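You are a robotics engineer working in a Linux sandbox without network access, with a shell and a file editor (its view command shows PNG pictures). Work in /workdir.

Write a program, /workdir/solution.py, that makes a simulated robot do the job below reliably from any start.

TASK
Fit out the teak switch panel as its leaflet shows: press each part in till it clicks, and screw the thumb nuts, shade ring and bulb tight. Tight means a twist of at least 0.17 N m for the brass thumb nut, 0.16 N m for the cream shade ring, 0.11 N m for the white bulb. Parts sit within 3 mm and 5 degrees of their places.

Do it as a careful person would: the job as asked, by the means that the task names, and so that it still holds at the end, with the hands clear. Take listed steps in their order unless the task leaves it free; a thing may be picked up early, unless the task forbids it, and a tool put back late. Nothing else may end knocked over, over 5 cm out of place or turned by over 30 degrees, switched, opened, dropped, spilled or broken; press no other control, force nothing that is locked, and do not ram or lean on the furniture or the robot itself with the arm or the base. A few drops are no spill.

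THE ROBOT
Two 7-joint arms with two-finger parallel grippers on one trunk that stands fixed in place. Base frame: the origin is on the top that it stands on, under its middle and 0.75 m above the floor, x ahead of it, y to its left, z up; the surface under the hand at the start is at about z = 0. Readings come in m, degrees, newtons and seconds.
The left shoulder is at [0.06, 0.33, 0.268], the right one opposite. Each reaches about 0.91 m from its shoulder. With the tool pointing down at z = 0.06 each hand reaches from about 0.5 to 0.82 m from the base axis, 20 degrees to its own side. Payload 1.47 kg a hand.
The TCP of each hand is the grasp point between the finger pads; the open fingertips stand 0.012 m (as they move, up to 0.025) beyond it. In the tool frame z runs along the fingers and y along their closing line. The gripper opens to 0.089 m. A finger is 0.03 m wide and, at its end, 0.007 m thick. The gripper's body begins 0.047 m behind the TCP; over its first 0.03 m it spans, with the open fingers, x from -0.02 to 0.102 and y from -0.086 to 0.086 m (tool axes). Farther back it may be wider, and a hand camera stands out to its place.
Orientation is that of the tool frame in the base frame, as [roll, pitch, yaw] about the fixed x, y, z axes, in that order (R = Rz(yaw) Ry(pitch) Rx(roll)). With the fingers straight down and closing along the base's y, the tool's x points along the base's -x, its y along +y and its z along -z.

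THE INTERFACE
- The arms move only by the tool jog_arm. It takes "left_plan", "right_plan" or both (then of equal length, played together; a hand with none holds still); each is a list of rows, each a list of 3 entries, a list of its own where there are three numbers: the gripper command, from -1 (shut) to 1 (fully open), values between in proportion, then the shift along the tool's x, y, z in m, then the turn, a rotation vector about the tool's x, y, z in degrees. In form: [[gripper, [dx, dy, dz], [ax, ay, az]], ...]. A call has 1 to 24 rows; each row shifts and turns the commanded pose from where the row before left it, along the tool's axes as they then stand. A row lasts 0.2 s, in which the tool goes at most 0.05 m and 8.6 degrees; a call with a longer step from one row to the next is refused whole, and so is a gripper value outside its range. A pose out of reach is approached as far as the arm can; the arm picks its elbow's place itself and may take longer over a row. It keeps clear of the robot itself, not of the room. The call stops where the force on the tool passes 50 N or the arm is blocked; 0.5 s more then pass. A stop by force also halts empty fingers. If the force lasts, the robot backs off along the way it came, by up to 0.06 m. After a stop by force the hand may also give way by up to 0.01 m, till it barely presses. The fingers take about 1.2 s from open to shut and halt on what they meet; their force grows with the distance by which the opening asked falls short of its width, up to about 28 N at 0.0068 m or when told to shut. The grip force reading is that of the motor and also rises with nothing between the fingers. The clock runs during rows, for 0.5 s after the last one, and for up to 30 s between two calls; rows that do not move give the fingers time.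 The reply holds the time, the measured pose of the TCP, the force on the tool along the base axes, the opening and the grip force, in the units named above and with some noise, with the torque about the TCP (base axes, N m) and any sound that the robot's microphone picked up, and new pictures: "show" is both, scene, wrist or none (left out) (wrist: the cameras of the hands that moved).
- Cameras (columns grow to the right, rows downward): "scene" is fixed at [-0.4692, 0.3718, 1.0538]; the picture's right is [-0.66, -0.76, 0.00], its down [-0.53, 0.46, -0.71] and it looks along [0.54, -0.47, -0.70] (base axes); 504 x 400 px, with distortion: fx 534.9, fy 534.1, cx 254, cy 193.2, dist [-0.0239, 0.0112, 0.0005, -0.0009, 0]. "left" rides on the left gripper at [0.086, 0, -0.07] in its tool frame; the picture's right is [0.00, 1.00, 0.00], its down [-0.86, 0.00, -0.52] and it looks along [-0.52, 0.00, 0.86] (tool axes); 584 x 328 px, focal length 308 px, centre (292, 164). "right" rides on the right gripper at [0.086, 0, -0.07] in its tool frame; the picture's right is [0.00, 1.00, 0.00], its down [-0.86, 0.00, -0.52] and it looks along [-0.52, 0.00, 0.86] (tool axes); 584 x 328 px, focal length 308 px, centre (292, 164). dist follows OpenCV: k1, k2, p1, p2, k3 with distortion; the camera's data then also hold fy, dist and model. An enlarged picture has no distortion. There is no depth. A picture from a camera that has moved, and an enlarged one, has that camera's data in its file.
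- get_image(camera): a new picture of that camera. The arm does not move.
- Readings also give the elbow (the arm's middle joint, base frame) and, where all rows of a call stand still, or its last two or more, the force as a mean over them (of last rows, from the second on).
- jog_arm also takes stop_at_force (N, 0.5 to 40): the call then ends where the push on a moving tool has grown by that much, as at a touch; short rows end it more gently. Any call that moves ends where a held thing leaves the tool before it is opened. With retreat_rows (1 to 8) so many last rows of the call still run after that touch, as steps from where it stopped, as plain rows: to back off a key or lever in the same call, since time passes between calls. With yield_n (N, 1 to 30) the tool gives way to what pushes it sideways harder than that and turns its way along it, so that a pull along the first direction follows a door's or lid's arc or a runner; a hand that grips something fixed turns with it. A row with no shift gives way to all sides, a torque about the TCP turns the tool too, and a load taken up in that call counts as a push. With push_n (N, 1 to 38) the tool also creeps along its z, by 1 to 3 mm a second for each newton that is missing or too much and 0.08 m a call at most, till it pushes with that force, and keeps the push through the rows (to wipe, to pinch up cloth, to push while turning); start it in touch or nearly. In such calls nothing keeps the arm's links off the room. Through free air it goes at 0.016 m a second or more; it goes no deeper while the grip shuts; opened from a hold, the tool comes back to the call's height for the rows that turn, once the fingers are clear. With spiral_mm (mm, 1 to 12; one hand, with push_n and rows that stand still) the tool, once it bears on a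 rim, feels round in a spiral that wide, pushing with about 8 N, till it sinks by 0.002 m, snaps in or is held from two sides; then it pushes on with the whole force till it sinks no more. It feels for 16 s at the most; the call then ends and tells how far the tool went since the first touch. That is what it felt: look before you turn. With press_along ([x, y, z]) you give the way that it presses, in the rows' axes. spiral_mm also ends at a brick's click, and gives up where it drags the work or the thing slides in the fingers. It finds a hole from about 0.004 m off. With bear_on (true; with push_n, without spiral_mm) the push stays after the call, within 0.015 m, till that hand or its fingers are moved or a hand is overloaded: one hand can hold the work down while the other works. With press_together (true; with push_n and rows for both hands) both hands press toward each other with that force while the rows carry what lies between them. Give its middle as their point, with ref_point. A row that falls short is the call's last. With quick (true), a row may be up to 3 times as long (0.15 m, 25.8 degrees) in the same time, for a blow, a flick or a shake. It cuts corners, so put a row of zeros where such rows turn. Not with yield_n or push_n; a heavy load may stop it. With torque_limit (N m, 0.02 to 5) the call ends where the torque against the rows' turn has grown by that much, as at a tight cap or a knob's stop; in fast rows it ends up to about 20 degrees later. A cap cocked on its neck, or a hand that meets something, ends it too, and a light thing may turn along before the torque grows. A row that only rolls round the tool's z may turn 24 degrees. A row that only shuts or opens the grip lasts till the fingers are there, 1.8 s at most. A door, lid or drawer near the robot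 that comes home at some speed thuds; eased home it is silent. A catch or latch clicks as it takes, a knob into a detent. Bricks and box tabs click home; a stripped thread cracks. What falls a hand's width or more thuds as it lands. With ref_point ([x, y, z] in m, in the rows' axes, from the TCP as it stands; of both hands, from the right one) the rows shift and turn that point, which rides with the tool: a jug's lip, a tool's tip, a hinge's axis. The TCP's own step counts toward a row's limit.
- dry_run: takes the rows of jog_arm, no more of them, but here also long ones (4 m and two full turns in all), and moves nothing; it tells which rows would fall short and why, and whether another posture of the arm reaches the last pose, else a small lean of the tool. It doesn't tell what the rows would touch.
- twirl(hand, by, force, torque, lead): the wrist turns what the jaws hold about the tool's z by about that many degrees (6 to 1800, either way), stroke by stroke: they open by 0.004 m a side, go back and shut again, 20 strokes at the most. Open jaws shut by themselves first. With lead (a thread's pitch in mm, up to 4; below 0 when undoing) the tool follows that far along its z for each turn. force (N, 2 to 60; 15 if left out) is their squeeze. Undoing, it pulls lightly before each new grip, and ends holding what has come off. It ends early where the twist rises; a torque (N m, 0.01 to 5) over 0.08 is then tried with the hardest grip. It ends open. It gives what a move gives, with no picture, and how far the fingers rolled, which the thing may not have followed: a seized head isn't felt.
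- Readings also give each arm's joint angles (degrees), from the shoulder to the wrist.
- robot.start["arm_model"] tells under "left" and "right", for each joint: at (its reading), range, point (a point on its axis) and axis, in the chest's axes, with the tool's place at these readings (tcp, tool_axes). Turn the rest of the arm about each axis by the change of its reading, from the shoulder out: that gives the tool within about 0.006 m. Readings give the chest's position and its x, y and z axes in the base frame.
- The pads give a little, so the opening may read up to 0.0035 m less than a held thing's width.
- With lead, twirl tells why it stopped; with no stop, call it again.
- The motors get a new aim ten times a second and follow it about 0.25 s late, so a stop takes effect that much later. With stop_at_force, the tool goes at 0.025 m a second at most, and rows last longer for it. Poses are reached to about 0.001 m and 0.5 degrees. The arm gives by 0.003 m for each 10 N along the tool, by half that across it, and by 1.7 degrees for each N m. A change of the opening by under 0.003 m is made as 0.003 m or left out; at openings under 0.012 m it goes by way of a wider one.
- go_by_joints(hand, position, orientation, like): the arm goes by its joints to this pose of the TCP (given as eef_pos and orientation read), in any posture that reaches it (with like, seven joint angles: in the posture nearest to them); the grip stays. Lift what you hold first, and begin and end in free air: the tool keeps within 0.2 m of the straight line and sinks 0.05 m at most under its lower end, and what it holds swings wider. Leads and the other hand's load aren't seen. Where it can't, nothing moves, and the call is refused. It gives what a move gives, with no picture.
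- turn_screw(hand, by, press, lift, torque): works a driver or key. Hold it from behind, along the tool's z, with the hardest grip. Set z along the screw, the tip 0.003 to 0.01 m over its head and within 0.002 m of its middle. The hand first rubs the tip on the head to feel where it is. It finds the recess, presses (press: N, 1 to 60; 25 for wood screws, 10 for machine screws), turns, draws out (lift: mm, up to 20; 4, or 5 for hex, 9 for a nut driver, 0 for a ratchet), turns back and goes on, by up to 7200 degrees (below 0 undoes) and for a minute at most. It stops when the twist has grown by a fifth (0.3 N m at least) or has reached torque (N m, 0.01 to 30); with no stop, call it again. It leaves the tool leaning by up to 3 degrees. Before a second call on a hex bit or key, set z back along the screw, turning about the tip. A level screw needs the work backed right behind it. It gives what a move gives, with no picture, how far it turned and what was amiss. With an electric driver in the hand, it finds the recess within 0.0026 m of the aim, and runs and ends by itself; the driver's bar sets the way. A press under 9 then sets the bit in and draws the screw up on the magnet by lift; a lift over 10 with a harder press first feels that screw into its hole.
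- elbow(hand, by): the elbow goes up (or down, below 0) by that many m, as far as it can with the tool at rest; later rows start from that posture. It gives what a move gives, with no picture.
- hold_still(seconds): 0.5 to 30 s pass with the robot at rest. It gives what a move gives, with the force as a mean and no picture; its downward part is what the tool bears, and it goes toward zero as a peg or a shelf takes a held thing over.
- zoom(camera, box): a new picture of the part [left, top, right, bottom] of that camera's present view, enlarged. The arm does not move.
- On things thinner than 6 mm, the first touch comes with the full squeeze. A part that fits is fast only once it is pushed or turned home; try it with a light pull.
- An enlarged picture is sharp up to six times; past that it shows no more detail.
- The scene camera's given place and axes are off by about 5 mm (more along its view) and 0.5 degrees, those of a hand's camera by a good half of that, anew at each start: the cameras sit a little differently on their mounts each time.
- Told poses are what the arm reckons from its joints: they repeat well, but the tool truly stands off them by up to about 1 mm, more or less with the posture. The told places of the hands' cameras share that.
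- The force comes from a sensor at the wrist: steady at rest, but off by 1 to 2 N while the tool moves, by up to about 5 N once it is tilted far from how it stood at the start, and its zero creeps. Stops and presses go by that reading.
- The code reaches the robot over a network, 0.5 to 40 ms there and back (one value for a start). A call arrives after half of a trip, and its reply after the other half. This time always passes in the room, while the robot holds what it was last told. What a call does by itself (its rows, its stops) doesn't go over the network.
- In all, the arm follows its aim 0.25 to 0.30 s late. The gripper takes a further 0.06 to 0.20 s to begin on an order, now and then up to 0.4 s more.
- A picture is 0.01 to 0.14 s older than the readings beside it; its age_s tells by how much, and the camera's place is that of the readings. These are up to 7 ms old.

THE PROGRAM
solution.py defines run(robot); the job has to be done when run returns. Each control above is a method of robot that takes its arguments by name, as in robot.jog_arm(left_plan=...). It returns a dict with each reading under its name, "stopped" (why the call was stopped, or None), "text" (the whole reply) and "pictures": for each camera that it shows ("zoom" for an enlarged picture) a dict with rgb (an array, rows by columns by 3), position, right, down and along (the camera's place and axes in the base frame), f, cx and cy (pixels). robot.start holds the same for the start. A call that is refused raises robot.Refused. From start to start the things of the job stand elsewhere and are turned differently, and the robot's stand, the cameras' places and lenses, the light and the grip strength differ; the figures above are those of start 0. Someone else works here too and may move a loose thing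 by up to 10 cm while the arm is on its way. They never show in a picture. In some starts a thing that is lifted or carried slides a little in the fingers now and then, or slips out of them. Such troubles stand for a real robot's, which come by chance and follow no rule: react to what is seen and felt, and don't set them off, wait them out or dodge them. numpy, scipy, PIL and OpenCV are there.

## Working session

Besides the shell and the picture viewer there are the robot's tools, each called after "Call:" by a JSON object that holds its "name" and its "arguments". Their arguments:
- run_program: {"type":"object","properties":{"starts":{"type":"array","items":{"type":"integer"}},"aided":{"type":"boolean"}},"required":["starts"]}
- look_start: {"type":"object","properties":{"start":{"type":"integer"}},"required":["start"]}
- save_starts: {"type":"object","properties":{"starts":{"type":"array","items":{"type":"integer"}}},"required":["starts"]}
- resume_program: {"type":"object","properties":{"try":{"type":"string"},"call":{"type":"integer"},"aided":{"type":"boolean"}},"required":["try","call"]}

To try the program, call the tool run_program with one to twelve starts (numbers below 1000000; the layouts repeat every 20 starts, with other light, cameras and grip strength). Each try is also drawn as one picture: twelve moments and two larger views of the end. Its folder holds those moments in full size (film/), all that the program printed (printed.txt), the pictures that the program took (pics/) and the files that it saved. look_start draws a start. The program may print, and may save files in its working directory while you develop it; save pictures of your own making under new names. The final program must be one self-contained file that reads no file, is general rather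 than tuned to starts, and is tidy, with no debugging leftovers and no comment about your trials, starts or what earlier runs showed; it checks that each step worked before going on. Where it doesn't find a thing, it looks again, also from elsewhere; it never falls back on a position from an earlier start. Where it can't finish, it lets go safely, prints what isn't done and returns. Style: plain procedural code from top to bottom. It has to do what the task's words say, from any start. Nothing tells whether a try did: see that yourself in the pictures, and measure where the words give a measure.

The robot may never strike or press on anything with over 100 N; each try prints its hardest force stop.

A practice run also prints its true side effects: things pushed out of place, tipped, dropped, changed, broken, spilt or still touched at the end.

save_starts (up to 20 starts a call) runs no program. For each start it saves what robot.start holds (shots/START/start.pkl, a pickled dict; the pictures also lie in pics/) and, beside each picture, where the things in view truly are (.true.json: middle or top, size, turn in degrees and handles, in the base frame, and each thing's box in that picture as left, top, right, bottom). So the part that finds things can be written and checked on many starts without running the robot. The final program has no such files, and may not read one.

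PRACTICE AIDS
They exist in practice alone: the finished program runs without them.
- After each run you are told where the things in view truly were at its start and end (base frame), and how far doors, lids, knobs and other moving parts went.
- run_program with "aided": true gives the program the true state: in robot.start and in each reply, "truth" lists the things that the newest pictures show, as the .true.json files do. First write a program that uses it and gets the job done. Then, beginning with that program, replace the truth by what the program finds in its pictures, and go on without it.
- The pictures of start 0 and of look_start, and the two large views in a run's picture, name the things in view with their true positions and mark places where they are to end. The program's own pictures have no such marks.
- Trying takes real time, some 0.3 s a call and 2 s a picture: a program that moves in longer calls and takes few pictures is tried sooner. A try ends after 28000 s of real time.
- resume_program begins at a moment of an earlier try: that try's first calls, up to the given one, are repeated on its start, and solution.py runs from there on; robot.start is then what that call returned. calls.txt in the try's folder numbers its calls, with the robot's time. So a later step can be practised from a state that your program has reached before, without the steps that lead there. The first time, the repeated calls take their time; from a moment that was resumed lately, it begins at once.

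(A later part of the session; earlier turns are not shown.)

```bash
cd /workdir/dev; cat j0.py
```

```text
from l0 import *

# ---------------------------------------------------------------- taking and leaving parts

COLUMN_BERTH = 0.08


def still_held():
    held = state["held"]
    return abs(finger_gap(held["hand"]) - held["width"] + 0.001) < 0.005


def pick_up(thing, plan):
    """Makes sure that a part still lies before the hand, grips it, draws it clear of the columns and lifts it."""
    hand, name = plan["hand"], thing["kind"]
    state["misses"] += 1
    view = snap(hand)
    others = [other for other in state["things"] if other is not thing and other["kind"] != "clutter"]
    seen = rated(name, thing["pose"], [view], [covered(view, others, 1)], (7, 5, 4, 3, 2, 1.5))
    moved, turned_by = np.linalg.norm(middle_of(seen) - middle_of(thing)), apart(seen["pose"], thing["pose"])[1]
    log("HOVER", name, f"sure {seen['sure']:.2f} share {seen['share']:.2f}", (middle_of(seen) - middle_of(thing)) * 1000, round(turned_by, 1))  # DEV
    if (seen["sure"] < 0.2 and seen["share"] < 0.6) or moved > 0.007 or (turned_by > 10 and KINDS[name]["turns"]):
        raise Setback(f"the {name} isn't as it was")
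    thing["pose"] = seen["pose"]
    tool = pick_pose(thing["pose"], plan)
    if not jog(hand, [tool @ shift(z=-0.032)], rest=0):
        raise Setback("the arm was stopped over a part")
    if not jog(hand, [tool], rest=0, stop_at_force=5):
        if apart(tool, tool_pose(hand))[0] > 0.003:
            jog(hand, [state["aim"][hand] @ shift(z=-0.05)])
            raise Setback(f"the fingers met something at the {name}")
        jog(hand, [raised(state["aim"][hand], 0.001)], rest=0)
    set_fingers(hand, 0)
    if abs(finger_gap(hand) - plan["width"] + 0.001) > 0.005:
        set_fingers(hand, max(plan["opening"], finger_gap(hand) + 0.006))
        rise(hand, 0.06)
        raise Setback(f"the fingers didn't get the {name}")
    forget([thing])
    state["misses"] = 0
    state["held"] = {"thing": thing, "hand": hand, "hold": plan["hold"], "width": plan["width"], "rolls": plan.get("rolls", [0])}
    for shoulder in SHOULDER.values():
        offsets = (carried(thing["pose"], skin(thing["shape"])) - shoulder)[:, :2]
        nearest = offsets[np.linalg.norm(offsets, axis=1).argmin()]
        if np.linalg.norm(nearest) < COLUMN_BERTH:
            jog(hand, [shift(*nearest * (COLUMN_BERTH / np.linalg.norm(nearest) - 1), 0.008) @ state["aim"][hand]], pace=0.008)
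    if not rise(hand, 0.05) or not still_held():
        raise Setback(f"the {name} didn't come up")


def let_go(pose):
    """Opens the fingers a little, leaves the part at this pose and draws back."""
    held = state["held"]
    set_fingers(held["hand"], held["width"] + 0.008)
    held["thing"].update(pose=pose, guesses=[held["thing"]])
    state["things"].append(held["thing"])
    state["held"] = None
    rise(held["hand"], 0.06)


def sight_held():
    """A view of the held part, after which its place between the fingers and the tool's own pose are known."""
    hand = state["held"]["hand"]
    view = snap(hand)
    if not still_held() or fit_held(view) < 0.2:
        raise Setback("the part isn't seen between the fingers")
    return view


def room_for(goal):
    """Whether the held part can be left at this pose, as it now sits in the fingers."""
    held = state["held"]
    tool = raised(goal @ held["hold"], 0.0015)
    return np.isfinite(crowding(held["hand"], tool, held["width"] + 0.008, held["width"], surroundings()))


def set_down(goal):
    held = state["held"]
    hand = held["hand"]
    reach(hand, raised(goal @ held["hold"], 0.035), [goal @ held["hold"]])
    sight_held()
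    if not room_for(goal):
        raise Setback("the part has slid too far to be set down there")
    tool = goal @ held["hold"]
    if not jog(hand, [raised(tool, 0.035), raised(tool, 0.012)], rest=0):
        raise Setback("the arm was stopped over the table")
    jog(hand, [raised(tool, -0.004)], pace=0.002, rest=0, stop_at_force=3)
    if tool_pose(hand)[2, 3] > tool[2, 3] + 0.006:
        raise Setback("something lies where the part was to go")
    let_go(goal)


def put_aside():
    """Sets the held part down wherever there is room; if there is none, lowers it till it rests and lets go."""
    held = state["held"]
    thing = dict(held["thing"], pose=tool_pose(held["hand"]) @ inverse(held["hold"]))
    plans = [dict(held, rolls=[0], goal=shift(*spot) @ turn("z", angle) @ landing, cost=cost + (slant(landing @ held["hold"]) / 30) ** 2)
             for spot, cost in free_spots(thing, middle_of(thing)) for landing in resting_poses(thing["kind"])
             for angle in range(0, 360, 30) if slant(landing @ held["hold"]) < 62]
    for plan in itertools.islice(cheapest_first(plans, *placing(surroundings())), 0, 40, 8):
        try:
            return set_down(plan["goal"])
        except Setback:
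            hold(held["hand"], 4)
            if not still_held():
                return note_loss()
            rise(held["hand"], 0.03)
    jog(held["hand"], [raised(tool_pose(held["hand"]), 0.005 - tool_pose(held["hand"])[2, 3])], pace=0.005, stop_at_force=3)
    let_go(tool_pose(held["hand"]) @ inverse(held["hold"]))


def note_loss():
    """Remembers that the held part fell, and about where to look for it."""
    held = state["held"]
    place = tool_pose(held["hand"])[:2, 3]
    held["thing"].update(pose=shift(*place) @ RESTS[held["thing"]["kind"]][0][0], guesses=[held["thing"]], sure=0.9)
    state["things"].append(held["thing"])
    state["held"] = None
    state["lost"].add(held["thing"]["kind"])


def recover():
    """After a setback: leaves the hand empty and in free air."""
    hand = state["busy"]
    if state["held"]:
        hold(hand, 6)
        if not still_held():
            note_loss()
    if tool_pose(hand)[2, 3] < 0.13:
        rise(hand, 0.04)
    if state["held"]:
        put_aside()


def fingertip_places(thing, axes, way):
    """Where shut fingertips that stand so can begin to slide a thing this way, on its top or behind it. Each place
    comes with a cost for the risk that the thing tips or slips off."""
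    points = carried(thing["pose"], thing["shape"]["points"])
    base = np.r_[middle_of(thing)[:2], points[:, 2].min()]
    points, fingers = points - base, carried(axes, gripper_points(0, 0)[0])
    height, foot = points[:, 2].max(), points[points[:, 2] < 0.0015]
    tip = fingers[fingers[:, 2] < fingers[:, 2].min() + MM].mean(0)
    fingers, on_top = fingers - tip, shift(*(base - tip + height * UP)) @ axes
    if not way.any():
        return [(on_top, True, 0)]
    lever, across = max((foot @ way).max(), MM), np.cross(UP, way)
    low = fingers[fingers[:, 2] < height - 0.003]
    front = low[low @ way > (low @ way).max() - 0.002]
    start = way * ((points @ way).min() - (low @ way).max() - 0.003) - across * (front @ across).mean() + 0.003 * UP
    places = [(shift(*(base - tip + start)) @ axes, False,
               1 + 4 * np.exp(-np.ptp(front @ across) / 0.01) + (front[:, 2].min() / lever) ** 2)]
    pads_touch = abs(axes[2, 1]) < 0.01
    return places + [(on_top, True, slant(axes) / 5 + 2 * (height / lever) ** 2)] * int(pads_touch)


def fingertip_plans(thing, steps):
    """Ways to slide a thing with shut fingertips by one of these steps, or with no step to press on it, best first."""
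    def room_among(obstacles):
        return remembering(lambda hand, tool: strain_at(hand, tool) + crowding(hand, raised(tool, 0.002), 0, 0, obstacles))

    room, room_later, plans = room_among(surroundings()), room_among(surroundings(thing)), []
    leans = [(0, 0), *itertools.product((10, 20, 30, 40, 50), range(0, 360, 45))]
    for way, same_way in itertools.groupby(steps, lambda step: tuple((step[0] / (np.linalg.norm(step[0]) or 1)).round(3))):
        same_way = list(same_way)
        for bearing, (tilt, roll) in itertools.product(range(0, 360, 30), leans):
            axes = turn("z", bearing) @ turn("y", tilt) @ turn("z", roll) @ turn("x", 180)
            plans += [{"hand": hand, "tool": tool, "on top": on_top, "step": step,
                       "cost": cost + risk + (tilt / 20) ** 2 + (hand != state["busy"])}
                      for tool, on_top, risk in fingertip_places(thing, axes, np.array(way))
                      for step, cost in same_way for hand in state["calibrated"]]
    return cheapest_first(plans, lambda plan: room(plan["hand"], plan["tool"]), lambda plan: max(
        room_later(plan["hand"], shift(*plan["step"] * share) @ plan["tool"]) for share in (0.5, 1)))


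def touch(thing, tried, steps=((np.zeros(3), 0),)):
    """Sets shut fingertips on the top of a thing, or behind it. Returns the plan by which they came."""
    plans = (plan for plan in fingertip_plans(thing, steps) if not tried_before(tried, plan["hand"], plan["tool"]))
    for plan in itertools.islice(plans, 16):
        hand, tool = plan["hand"], plan["tool"]
        tried.append((hand, tool))
        use(hand)
        set_fingers(hand, 0)
        work = [raised(tool, 0.008) @ shift(z=-0.05), raised(tool, 0.008), tool, shift(*plan["step"]) @ tool]
        if attainable(hand, *work) and travel(hand, work[0], work[1:]):
            jog(hand, [work[1], raised(tool, -0.004 * plan["on top"])], pace=0.004, rest=0, stop_at_force=4)
            if above(hand, tool) < 0.005:
                return plan
            rise(hand, 0.05)
    raise Setback(f"no fingertip gets to the {thing['kind']}")


def drag_steps(thing):
    """Steps by which a thing can slide to where it has more room, each with the cost of taking it up from there."""
    others = [{"shape": shape, "pose": pose} for shape, pose in surroundings(thing)]
    others = [other for other in others if gap_between(thing, other, 0.15) < 0.15]
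    reaches = np.array([0.03 if other["shape"]["high"][2] > 0.1 else 0.01 for other in others])
    choices = grasps(thing["kind"], thing["pose"], thing["pose"], HANDS, GENTLE)
    now, steps = np.array([gap_between(thing, other, 0.15) for other in others]), []
    for angle in range(0, 360, 30 if thing["kind"] in PARTS else 15):
        for length in (0.01, 0.016, 0.022, 0.03, 0.045, 0.06, 0.08, 0.1):
            step = turn("z", angle)[:3, 0] * length
            moved = dict(thing, pose=shift(*step) @ thing["pose"])
            later = np.array([gap_between(moved, other, 0.15) for other in others])
            if np.any(later < np.minimum(now - 0.0005, 0.005)) or (step[0] < 0 and middle_of(moved)[0] < 0.05):
                break
            gain = np.sum(reaches * (np.exp(-now / reaches) - np.exp(-later / reaches))) - 0.02 * length
            if gain > 0 or length > 0.04:
                pick = next(cheapest_first(choices, *picking(moved["pose"], surroundings(thing))), None)
                steps += [(step, (1.5 * pick["cost"] if pick else 25) - 200 * gain)] if pick or gain > 0 else []
    return steps


def drag_clear(thing, tried):
    """Slides a thing away from what hems it in."""
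    state["misses"] = 0
    plan = touch(thing, tried, drag_steps(thing))
    hand, end = plan["hand"], shift(*plan["step"]) @ state["aim"][plan["hand"]]
    log("DRAG", thing["kind"], hand, plan["step"], round(slant(plan["tool"])), plan["on top"])  # DEV
    if plan["on top"]:
        push(hand, 6, 3)
        jog(hand, [end], pace=0.005, push_n=6, press_along=(-tool_pose(hand)[2, :3]).tolist())
        state["aim"][hand] = tool_pose(hand)
    else:
        jog(hand, [end], pace=0.005, stop_at_force=6)
        jog(hand, [shift(*plan["step"] * -0.004 / np.linalg.norm(plan["step"])) @ state["aim"][hand]])
    rise(hand, 0.04)
    thing["pose"] = shift(*plan["step"]) @ thing["pose"]


# ---------------------------------------------------------------- fitting parts to the board


def find_board_again():
    board = the("board")
    view = view_of(middle_of(board), 0.33)
    fits = [board_fit(view, pose, (4, 3, 2, 1.5, 1, 1)) for pose in guesses_at("board", view, view["centre"], 130)
            if apart(pose, board["pose"])[1] < 60]
    share, pose = max(fits, key=lambda fit: fit[0], default=(0, None))
    if share <= 0.3:
        raise Setback("the board isn't to be seen")
    move_board(pose)


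def line_up(seat):
    """Brings the held part just over its seat, by what the hand's camera shows of both. Returns the tool's pose home."""
    held = state["held"]
    hand, entry = held["hand"], KINDS[held["thing"]["kind"]]["entry"] * MM
    near = False
    for _ in range(6):
        home = the("board")["pose"] @ seat @ held["hold"]
        if not near:
            reach(hand, raised(home, entry + 0.03), [home @ turn("z", roll) for roll in held["rolls"]])
        view = sight_held()
        near = follow_board(view)
        if not near:
            find_board_again()
            continue
        home = the("board")["pose"] @ seat @ held["hold"]
        off_axis = np.linalg.norm(held["hold"][:2, 3]) > 0.003 or slant(home) > 4
        if not room_for(the("board")["pose"] @ seat) or (off_axis and len(held["rolls"]) > 1):
            raise Setback("the part has slid too far for its seat")
        over = raised(home, entry + 0.007)
        distance, angle = apart(over, view["tool"])
        log("LINE", (over[:3, 3] - view["tool"][:3, 3]) * 1000, round(angle, 2))  # DEV
        if distance < 0.002 and angle < 1.5:
            return home
        level = raised(over, max(0, view["tool"][2, 3] - over[2, 3]))
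        if not in_reach(hand, [level, home]) or not jog(hand, [level, over], pace=0.012):
            raise Setback("the arm can't get to the seat")
    raise Setback("the part can't be lined up")


def above(hand, home):
    return tool_pose(hand)[2, 3] - home[2, 3]


def lower(home, rim, force):
    """Lowers the held part till it bears; on the rim, it feels round for the way in. Tells whether it is past the rim."""
    hand = state["held"]["hand"]
    jog(hand, [raised(home, above(hand, home)), raised(home, -0.002)], pace=0.003, rest=0, stop_at_force=force / 2 + 1)
    heights = [np.inf, above(hand, home)]
    for _ in range(6):
        push(hand, force)
        heights.append(above(hand, home))
        if heights[-1] <= rim or heights[-3] - heights[-1] < 0.0025:
            break
    log("LOW", (tool_pose(hand)[:3, 3] - home[:3, 3]) * 1000)  # DEV
    if above(hand, home) > rim:
        push(hand, force, 10, spiral_mm=3)
        log("SPIRAL", (tool_pose(hand)[:3, 3] - home[:3, 3]) * 1000)  # DEV
    return above(hand, home) <= rim


def height_seen(thing):
    """How far a part stands above its seat, as the busy hand's camera sees it; None if it isn't seen there."""
    view = snap(state["busy"])
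    forget([thing])
    follow_board(view)
    thing["pose"] = the("board")["pose"] @ thing["seat"]
    fits = [fit_shape(thing["shape"], raised(thing["pose"], height * MM), [view], (0.3, 0.3, 3, 0, 0, 0), surroundings()[3:])
            for height in (0, 3, 6, 10)]
    state["things"].append(thing)
    pose, share = max(fits, key=lambda fit: fit[1])
    log("SEEN", thing["kind"], [(round((f[0][2, 3] - thing["pose"][2, 3]) * 1000, 1), round(float(f[1]), 2)) for f in fits])  # DEV
< truncated lines 304-340 >
...return None
    return leave_seated(seat, True)


def screw_tight(hand, thing, home):
    """Turns the part between the fingers stroke by stroke, from where the tool stands down to home. Tells whether the
    twist rose to what was asked."""
    pitch, torque, squeeze, length = KINDS[thing["kind"]]["thread"]
    height = min(above(hand, home), length * MM)
    for _ in range(int((length / pitch + 3) * 360 / STROKE)):
        reply = call("twirl", hand=hand, by=STROKE, force=squeeze, torque=torque, lead=pitch)
        state["aim"][hand], state["grip"][hand] = tool_pose(hand), grip_command(finger_gap(hand))
        if reply["stopped"]:
            log("SCREWED", (tool_pose(hand)[:3, 3] - home[:3, 3]) * 1000, reply["stopped"], thing.get("wound"))  # DEV
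            return "torque asked for" in reply["stopped"]
        thing["wound"] = thing.get("wound", 0) + pitch * STROKE / 360 / length
        height = max(0, height - pitch * MM * STROKE / 360)
        if not jog(hand, [raised(home, height)]):
            break
    return False


def is_down(thing, height):
    """Whether a part has gone all the way: by the share of its thread that it has run down, or by the height seen."""
    return thing.get("wound", 0) > 0.8 or (height or 0) < 0.003


def screw_on(seat, home):
    """Screws the held part on. Returns it once it is on its thread; if it isn't, it is still held."""
    hand, thing = state["held"]["hand"], state["held"]["thing"]
    kind = KINDS[thing["kind"]]
    if not lower(home, min(kind["thread"][3] + 3, kind["entry"] - 4.3) * MM, 6):
        return None
    foot = tool_pose(hand) @ inverse(state["held"]["hold"])
    tight = screw_tight(hand, thing, shift(*foot[:2, 3], home[2, 3]) @ turn("z", heading(home[:, 0])) @ turn("x", 180))
    leave_seated(seat, False)
    thing["fast"] = is_down(thing, height_seen(thing)) and tight
    return thing


def install(seat):
    """Puts the held part on its seat. Tells whether it is fast there."""
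    held = state["held"]
    kind = KINDS[held["thing"]["kind"]]
    method = screw_on if "thread" in kind else lay_on if "deck" in kind else press_in
    for _ in range(3):
        if method(seat, line_up(seat)):
            return held["thing"]["fast"]
        rise(held["hand"], 0.03)
    raise Setback(f"the {held['thing']['kind']} doesn't go in")


def press_home(thing, tried):
    """Presses on a seated part with the fingertips."""
    clicks = state["clicks"]
    plan = touch(thing, tried)
    hand = plan["hand"]
    for force in (20, 28, 36):
        if state["clicks"] == clicks:
            push(hand, force, 8)
    log("TOP", above(hand, plan["tool"]) * 1000, state["clicks"] - clicks)  # DEV
    rise(hand, 0.06)
    set_fingers(hand, WIDEST)
    return state["clicks"] > clicks


def screw_home(thing, tried):
    """Takes a seated part between the fingers again and screws it on."""
    name, seat = thing["kind"], thing["pose"]
    plans = cheapest_first(seat_grasps(name, seat, seat), *placing(surroundings(thing)))
    plan = next((plan for plan in plans if not tried_before(tried, plan["hand"], plan["goal"] @ plan["hold"])), None)
    if not plan:
        raise Setback(f"no hand gets at the {name}")
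    hand, home = plan["hand"], plan["goal"] @ plan["hold"]
    tried.append((hand, home))
    use(hand)
    set_fingers(hand, plan["width"] + 0.012)
    reach(hand, raised(home, 0.05), [home, home @ turn("z", STROKE)])
    height = height_seen(thing)
    home = thing["pose"] @ inverse(seat) @ home
    down = height is not None and jog(hand, [raised(home, 0.05), raised(home, max(0, height))], stop_at_force=5)
    tight = down and screw_tight(hand, thing, home)
    rise(hand, 0.06)
    return tight


def make_fast(thing, tried):
    """Another go at a part that is on its seat but not fast. If it isn't seen there, it counts as loose again."""
    done = (screw_home if "thread" in KINDS[thing["kind"]] else press_home)(thing, tried)
    height = height_seen(thing)
    if height is None and not done:
        del thing["seat"]
        state["lost"].add(thing["kind"])
    thing["fast"] = done and is_down(thing, height)
    return thing["fast"]


# ---------------------------------------------------------------- the job


def nearness(thing):
    """How likely it is, by where a thing lies, that it belongs to this job and not to other work further along."""
    x, y, _ = middle_of(thing) - middle_of(the("board"))
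    return np.exp(-(np.hypot(x, y) / 0.8) ** 4 - (max(y, 0) / 0.6) ** 8)


def promise(thing, name):
    """How likely a thing that was seen is a part of this kind."""
    alike = KINDS[thing["kind"]]["colour"] == KINDS[name]["colour"]
    return nearness(thing) * max([guess["sure"] for guess in thing["guesses"] if guess["kind"] == name], default=0.1 * alike)


def locate_strip():
    strip = the("cover strip")
    views = [look_at(middle_of(strip), 0.3)] if strip else []
    if strip and strip["sure"] > 0.6:
        return strip
    forget([strip])
    strip = find_flat("cover strip", views) or find_flat("cover strip", survey_views())
    if not strip:
        raise Setback("the cover strip isn't to be seen")
    state["things"].append(strip)
    look_at(middle_of(strip), 0.3)
    return strip


def locate(name):
    """A loose part of this kind, just seen from near. Where it isn't as last seen, the search grows wider."""
    if name == "cover strip":
        return locate_strip()
    for search in range(2):
        if search:
            state["lost"].add(name)
            take_stock(survey_views(), work_zone())
        tried = []
        for _ in range(4):
            likely = [thing for thing in loose_parts() if promise(thing, name) > 0.05
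                      and all(np.linalg.norm(middle_of(thing) - place) > 0.015 for place in tried)]
            if not likely:
                break
            tried.append(middle_of(max(likely, key=lambda thing: promise(thing, name))))
            look_at(tried[-1])
            there = [thing for thing in loose_parts() if np.linalg.norm(middle_of(thing) - tried[-1]) < 0.07]
            log("LOOK", name, tried[-1], [(t["kind"], round(float(t["sure"]), 2), round(float(t["pose"][2, 2]), 1), np.round((middle_of(t) - tried[-1]) * 1000).tolist(), [(g["kind"], round(float(g["sure"]), 2)) for g in t["guesses"] if g["kind"] != t["kind"]][:1]) for t in there])  # DEV
            found = [thing for thing in there if thing["kind"] == name and promise(thing, name) > 0.3]
            if found:
                return max(found, key=lambda thing: thing["sure"] - 3 * np.linalg.norm(middle_of(thing) - tried[-1]))
            look_at(tried[-1], 0.36)
    remote = [thing for thing in loose_parts() if thing["kind"] == name and thing["sure"] > 0.53]
    if not remote:
        raise Setback(f"no {name} is to be seen")
    return max(remote, key=lambda thing: promise(thing, name))


def wanted_parts():
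    """The loose things that are likeliest to be the parts still missing on the board; others are left alone."""
    wanted = []
    for name in PARTS:
        missing = sum(kind == name for step in STEPS for kind, _ in step)
        missing -= sum(thing["kind"] == name and "seat" in thing for thing in state["things"])
        wanted += sorted((thing for thing in loose_parts() if thing["kind"] == name),
                         key=lambda thing: -promise(thing, name))[:missing]
    return wanted


def tried_before(tried, hand, tool):
    return any(hand == other_one and apart(tool, other)[0] < 0.006 and apart(tool, other)[1] < 8 for other_one, other in tried)


def untried(plans, thing, tried):
    """Those plans that don't take or leave the part much as one that was tried before."""
    return (plan for plan in plans if not tried_before(tried, plan["hand"], pick_pose(thing["pose"], plan))
            and not tried_before(tried, plan["hand"], plan["goal"] @ plan["hold"]))


def approach(plans, thing, tried):
    """Takes the open hand to a part by the first of these plans that the robot reckons it can go through with. Returns
    that plan; None if there is none, or if the fingers keep missing, as at a part that leans on something."""
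    for plan in itertools.islice(untried(plans, thing, tried), 16 if state["misses"] < 2 else 0):
        hand, tool, later = plan["hand"], pick_pose(thing["pose"], plan), plan["goal"] @ plan["hold"]
        use(hand)
        if abs(finger_gap(hand) - plan["opening"]) > 0.004:
            set_fingers(hand, plan["opening"])
        state["grip"][hand] = grip_command(plan["opening"])
        onward = attainable(hand, raised(later, 0.05), *(later @ turn("z", roll) for roll in plan.get("rolls", [0])))
        tried.append((hand, tool if onward else later))
        log("REHEARSED", hand, round(plan["cost"], 1), onward)  # DEV
        if onward and attainable(hand, tool) and travel(hand, tool @ shift(z=-BACK), [tool, raised(tool, 0.03)]):
            return plan
    return None


def slide_board(seat, tried):
    """Takes the board by its lamp holder and slides it a little, so that a hand can work upright at a seat."""
    board = the("board")
    step = min((upright_step(hand, seat) for hand in state["calibrated"]), key=np.linalg.norm)
    plans = [dict(grasp, goal=shift(*step) @ board["pose"])
             for grasp in grasps("board", board["pose"], board["pose"], state["calibrated"], GENTLE)]
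    plan = approach(cheapest_first(plans, *picking(board["pose"], surroundings()), *placing(trunk())), board, tried)
    if not plan or np.linalg.norm(step) > 0.04 or not follow_board(snap(plan["hand"])):
        raise Setback("the board can't be brought within reach")
    hand, tool = plan["hand"], board["pose"] @ plan["hold"]
    log("SLIDE", hand, step, round(slant(tool)))  # DEV
    if jog(hand, [tool @ shift(z=-0.032)], rest=0) and jog(hand, [tool], stop_at_force=5):
        set_fingers(hand, 0)
        jog(hand, [shift(*step) @ tool], pace=0.004, stop_at_force=15)
        set_fingers(hand, plan["opening"])
        move_board(shift(*(tool_pose(hand) - tool)[:2, 3]) @ board["pose"])
    rise(hand, 0.07)
    if not follow_board(snap(hand)):
        find_board_again()


def move_away(thing, tried, instead=None):
    """Takes a part that is in the way to a free spot. If it can't be gripped, it is dragged, or another thing instead."""
    look_at(middle_of(thing))
    thing = min(loose_parts(), key=lambda other: np.linalg.norm(middle_of(other) - middle_of(thing)), default=None)
    if not any(thing is other for other in wanted_parts()):
        raise Setback("what was in the way isn't there now")
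    plan = approach(ferry_plans(thing, None, free_spots(thing, middle_of(thing))), thing, tried)
    if not plan:
        return drag_clear(instead or thing, tried)
    log_plan("AWAY", thing, plan)  # DEV
    pick_up(thing, plan)
    set_down(plan["goal"])


def in_the_way(thing, seat, spots, others, tried):
    """The one among other parts that keeps the hand from a plan that would else be good; None if there is none."""
    plans = itertools.chain(direct_plans(thing, seat, STEEP, others), ferry_plans(thing, seat, spots, others))
    plan = next(untried(plans, thing, tried), None)
    if not plan:
        return None
    points = np.vstack([carried(tool, hand_points(plan["opening"]))
                        for tool in (pick_pose(thing["pose"], plan), plan["goal"] @ plan["hold"])])
    rooms = [clearance(points, [(other["shape"], other["pose"])], 0.1) for other in others]
    return others[np.argmin(rooms)] if min(rooms, default=1) < 0.004 else None


def work_on(name, place, tried):
    """Makes the next move toward fitting a part: clears its way, shifts it to where it can be held well, or fits it.
    Tells whether it is now fitted."""
    board = the("board")["pose"]
    seat = board @ shift(*np.array(place) * MM)
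    if "thread" in KINDS[name] and not screwing_hands(seat, 0.011):
        slide_board(seat, tried)
        return False
    for thing in state["things"]:
        if thing["kind"] == name and "seat" in thing and np.allclose(thing["seat"][:3, 3], np.array(place) * MM):
            return make_fast(thing, tried)
    thing = locate(name)
    others = [other for other in wanted_parts() if other is not thing]
    for other in others:
        on_strip = name == "cover strip" and gap_between(other, thing) < 0.003
        if on_strip or gap_between(other, dict(thing, pose=raised(seat, 0.015))) < 0.002:
            move_away(other, tried, thing if on_strip else None)
            return False
    spots = free_spots(thing, seat[:3, 3]) if name in PARTS else []
    plan = (approach(direct_plans(thing, seat, GENTLE), thing, tried) or approach(ferry_plans(thing, seat, spots), thing, tried)
            or approach(direct_plans(thing, seat, STEEP), thing, tried))
    if not plan:
        hindrance = in_the_way(thing, seat, spots, others, tried)
        if hindrance:
            move_away(hindrance, tried)
            return False
        plan = approach(ferry_plans(thing, None, spots), thing, tried)
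    if not plan:
        drag_clear(thing, tried)
        tried.clear()
        return False
    log_plan("PLAN", thing, plan)  # DEV
    pick_up(thing, plan)
    tried.append((plan["hand"], plan["goal"] @ plan["hold"]))
    if plan["seating"]:
        return install(inverse(board) @ plan["goal"])
    set_down(plan["goal"])
    return False


def fit_part(name, place):
    """Fits one part, beginning afresh after each setback. Tells whether it sits."""
    tried = []
    for _ in range(14):
        try:
            if work_on(name, place, tried):
                state["lost"] = {thing["kind"] for thing in wanted_parts() if lies_over(the("board"), middle_of(thing))}
                return True
        except (Setback, state["robot"].Refused) as trouble:
            print(f"{name}: {trouble}")
            log("SETBACK", name, trouble)  # DEV
            recover()
    return False


def run(robot):
    state.update(robot=robot, reading=robot.start)
    for hand in HANDS:
        state["aim"][hand], state["grip"][hand] = tool_pose(hand), 1.0
        state["mount"][hand] = inverse(tool_pose(hand)) @ told_camera(robot.start["pictures"][hand])
    undone = [part for step in STEPS for part in step]
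    try:
        survey()
        log_things()  # DEV
        for step in STEPS:
            for part in step:
                log("=====", part, round(state["reading"]["clock"]), round(time.process_time()))  # DEV
                if fit_part(*part):
                    undone.remove(part)
            if any(part in undone for part in step):
                break
    except (Setback, robot.Refused) as trouble:
        print("Stopped:", trouble)
    finally:  # DEV
        dump()  # DEV
    for hand in HANDS:
        try:
            park(hand)
        except (Setback, robot.Refused):
            rise(hand, 0.1)
    print("Not done: " + ", ".join(name for name, _ in undone) if undone else "All parts are fitted.")
```

```bash
cd /workdir/dev; cp -r /workdir/dev /workdir/dev_ctx12; sed -n 300,345p j0.py; ls ../runs | tail -14; OMP_NUM_THREADS=1 python3 mkres.py 045_start169 47; tail -25 ../runs/045_start169/log.txt | cut -c1-200
```

```text
            for height in (0, 3, 6, 10)]
    state["things"].append(thing)
    pose, share = max(fits, key=lambda fit: fit[1])
    log("SEEN", thing["kind"], [(round((f[0][2, 3] - thing["pose"][2, 3]) * 1000, 1), round(float(f[1]), 2)) for f in fits])  # DEV
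    return pose[2, 3] - thing["pose"][2, 3] if share > 0.25 else None


def leave_seated(seat, fast):
    thing = state["held"]["thing"]
    thing.update(seat=seat, fast=fast)
    let_go(the("board")["pose"] @ seat)
    return thing


def press_in(seat, home):
    """Presses the held part into its seat till it clicks. Returns it once it is in; if it isn't, it is still held."""
    hand, kind = state["held"]["hand"], KINDS[state["held"]["thing"]["kind"]]
    clicks = state["clicks"]
    if not lower(home, kind["entry"] * MM - 0.004, 12) and state["clicks"] == clicks:
        return None
    for force in (19, 26, 26, 33):
        if state["clicks"] == clicks:
            push(hand, force)
    log("PRESSED", (tool_pose(hand)[:3, 3] - home[:3, 3]) * 1000, state["clicks"] - clicks)  # DEV
    if state["clicks"] == clicks:
        foot = inverse(the("board")["pose"] @ seat) @ sight_held()["tool"] @ inverse(state["held"]["hold"])
        log("FOOT", foot[:3, 3] * 1000, slant(foot @ turn("x", 180)))  # DEV
        if foot[2, 3] > 0.003 and (np.linalg.norm(foot[:2, 3]) > 0.004 or slant(foot @ turn("x", 180)) > 7):
            return None
    return leave_seated(seat, state["clicks"] > clicks)


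def lay_on(seat, home):
    """Lays the held strip over the modules and studs. Returns it once it lies flat; if it doesn't, it is still held."""
    held = state["held"]
    if not lower(home, 0.003, 10):
        return None
    corners = carried(sight_held()["tool"] @ inverse(held["hold"]), held["thing"]["shape"]["points"])
    log("LAID", (corners[:, 2].max() - seat[2, 3] - held["thing"]["shape"]["high"][2]) * 1000)  # DEV
    if corners[:, 2].max() > seat[2, 3] + held["thing"]["shape"]["high"][2] + 0.005:
        return None
    return leave_seated(seat, True)


def screw_tight(hand, thing, home):
    """Turns the part between the fingers stroke by stroke, from where the tool stands down to home. Tells whether the
044_start156
044_start158
045_start160
045_start161
045_start162
045_start163
045_start164
045_start165
045_start166
045_start167
045_start168
045_start169
045_start170
045_start176
clock 487.5 right None
call ['478', '487.5', 's', 'jog_arm']
SHOT 128
  t1201 go_ l 115.4 644.9 360.3 | 179.9 0.0 80.2 F -0.4 -0.2 -0.4 T 0.03 -0.05 0.00 g 0.0888 0.1 q -82 -30 1 123 1 87 -0   
  t1202 jog l 115.6 644.9 360.3 | 179.9 0.0 80.1 F -0.4 -0.1 -0.4 T 0.01 -0.04 0.00 g 0.0888 0.1 q -82 -30 1 123 1 87 -1   
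  t1204 go_ l -275.4 727.9 299.9 | 179.8 0.0 130.1 F -0.5 0.1 -0.2 T -0.01 -0.05 -0.01 g 0.0888 0.0 q -126 8 -4 95 1 77 -1   
  t1206 go_ r 114.7 -645.4 359.8 | -180.0 -0.2 -80.0 F 0.6 0.0 0.6 T 0.01 0.11 -0.03 g 0.0888 0.1 q -78 -30 -2 123 -1 87 1   
  t1211 go_ r 308.0 -136.5 294.3 | 179.7 -31.0 -89.8 F 0.6 -0.2 0.4 T 0.09 0.13 -0.07 g 0.0888 0.0 q 47 -13 5 120 -18 98 143   
  t1212 jog r 308.1 -136.6 294.3 | 179.7 -31.0 -89.8 F 0.5 -0.1 0.5 T 0.09 0.11 -0.06 g 0.0888 0.1 q 47 -13 5 120 -18 98 143   
  t1212 jog r 308.1 -136.6 294.3 | 179.7 -31.0 -89.8 F 0.6 -0.2 0.5 T 0.09 0.13 -0.06 g 0.0888 0.0 q 47 -13 5 120 -18 98 143   
SHOT 129
  t1214 go_ r 307.6 -366.4 294.6 | -179.8 -30.8 -90.2 F 0.5 -0.1 0.2 T 0.06 0.11 -0.06 g 0.0888 0.1 q 10 -44 7 146 -25 87 109   
  t1215 jog r 307.9 -366.5 294.4 | -179.8 -30.9 -90.1 F 0.4 0.0 0.5 T 0.06 0.10 -0.05 g 0.0888 0.0 q 10 -44 7 146 -25 87 109   
  t1216 jog r 307.9 -366.4 294.4 | -179.8 -30.9 -90.1 F 0.5 0.1 0.3 T 0.05 0.11 -0.06 g 0.0888 0.0 q 10 -44 7 146 -25 87 109   
SHOT 130
  t1217 go_ r 307.5 -586.5 294.5 | -179.9 -31.0 -90.2 F 0.3 -0.1 1.1 T 0.11 0.08 -0.04 g 0.0888 0.0 q -38 -39 4 148 -28 56 69   
  t1218 jog r 307.5 -586.4 294.1 | -179.9 -31.1 -90.2 F 0.3 0.2 0.8 T 0.07 0.09 -0.05 g 0.0888 0.1 q -38 -39 5 148 -28 56 69   
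  t1219 jog r 307.5 -586.4 294.2 | -179.9 -31.1 -90.2 F 0.3 0.1 0.8 T 0.09 0.09 -0.04 g 0.0888 0.0 q -38 -39 5 148 -28 56 69   
SHOT 131
  t1221 go_ r 307.4 -806.6 294.4 | -179.8 -30.8 -90.3 F 0.2 0.5 0.7 T 0.02 0.07 -0.04 g 0.0888 0.0 q -60 -6 1 123 -25 39 48   
  t1222 jog r 307.6 -806.5 294.1 | -179.8 -30.8 -90.3 F 0.2 0.6 0.5 T 0.00 0.07 -0.04 g 0.0888 0.1 q -60 -6 1 123 -25 39 48   
  t1222 jog r 307.6 -806.5 294.2 | -179.8 -30.8 -90.3 F 0.3 0.2 0.3 T 0.03 0.09 -0.04 g 0.0888 0.1 q -60 -6 1 123 -25 39 48   
SHOT 132
SETBACK cover strip the cover strip isn't to be seen
  t1226 go_ r 115.5 -644.8 359.5 | 179.8 -0.3 -80.0 F 0.7 0.4 0.6 T -0.05 0.13 -0.03 g 0.0888 0.1 q -77 -30 -2 124 -1 87 1   
  t1227 jog r 115.9 -645.1 359.5 | 179.7 -0.1 -80.0 F 0.7 0.5 0.7 T -0.07 0.12 -0.02 g 0.0888 0.0 q -77 -30 -2 123 -1 87 1   
  t1228 go_ r -274.7 -728.6 299.8 | -180.0 0.2 -130.1 F 0.0 0.1 0.3 T -0.03 0.04 -0.04 g 0.0888 0.1 q -126 8 -4 95 1 77 -0   
```

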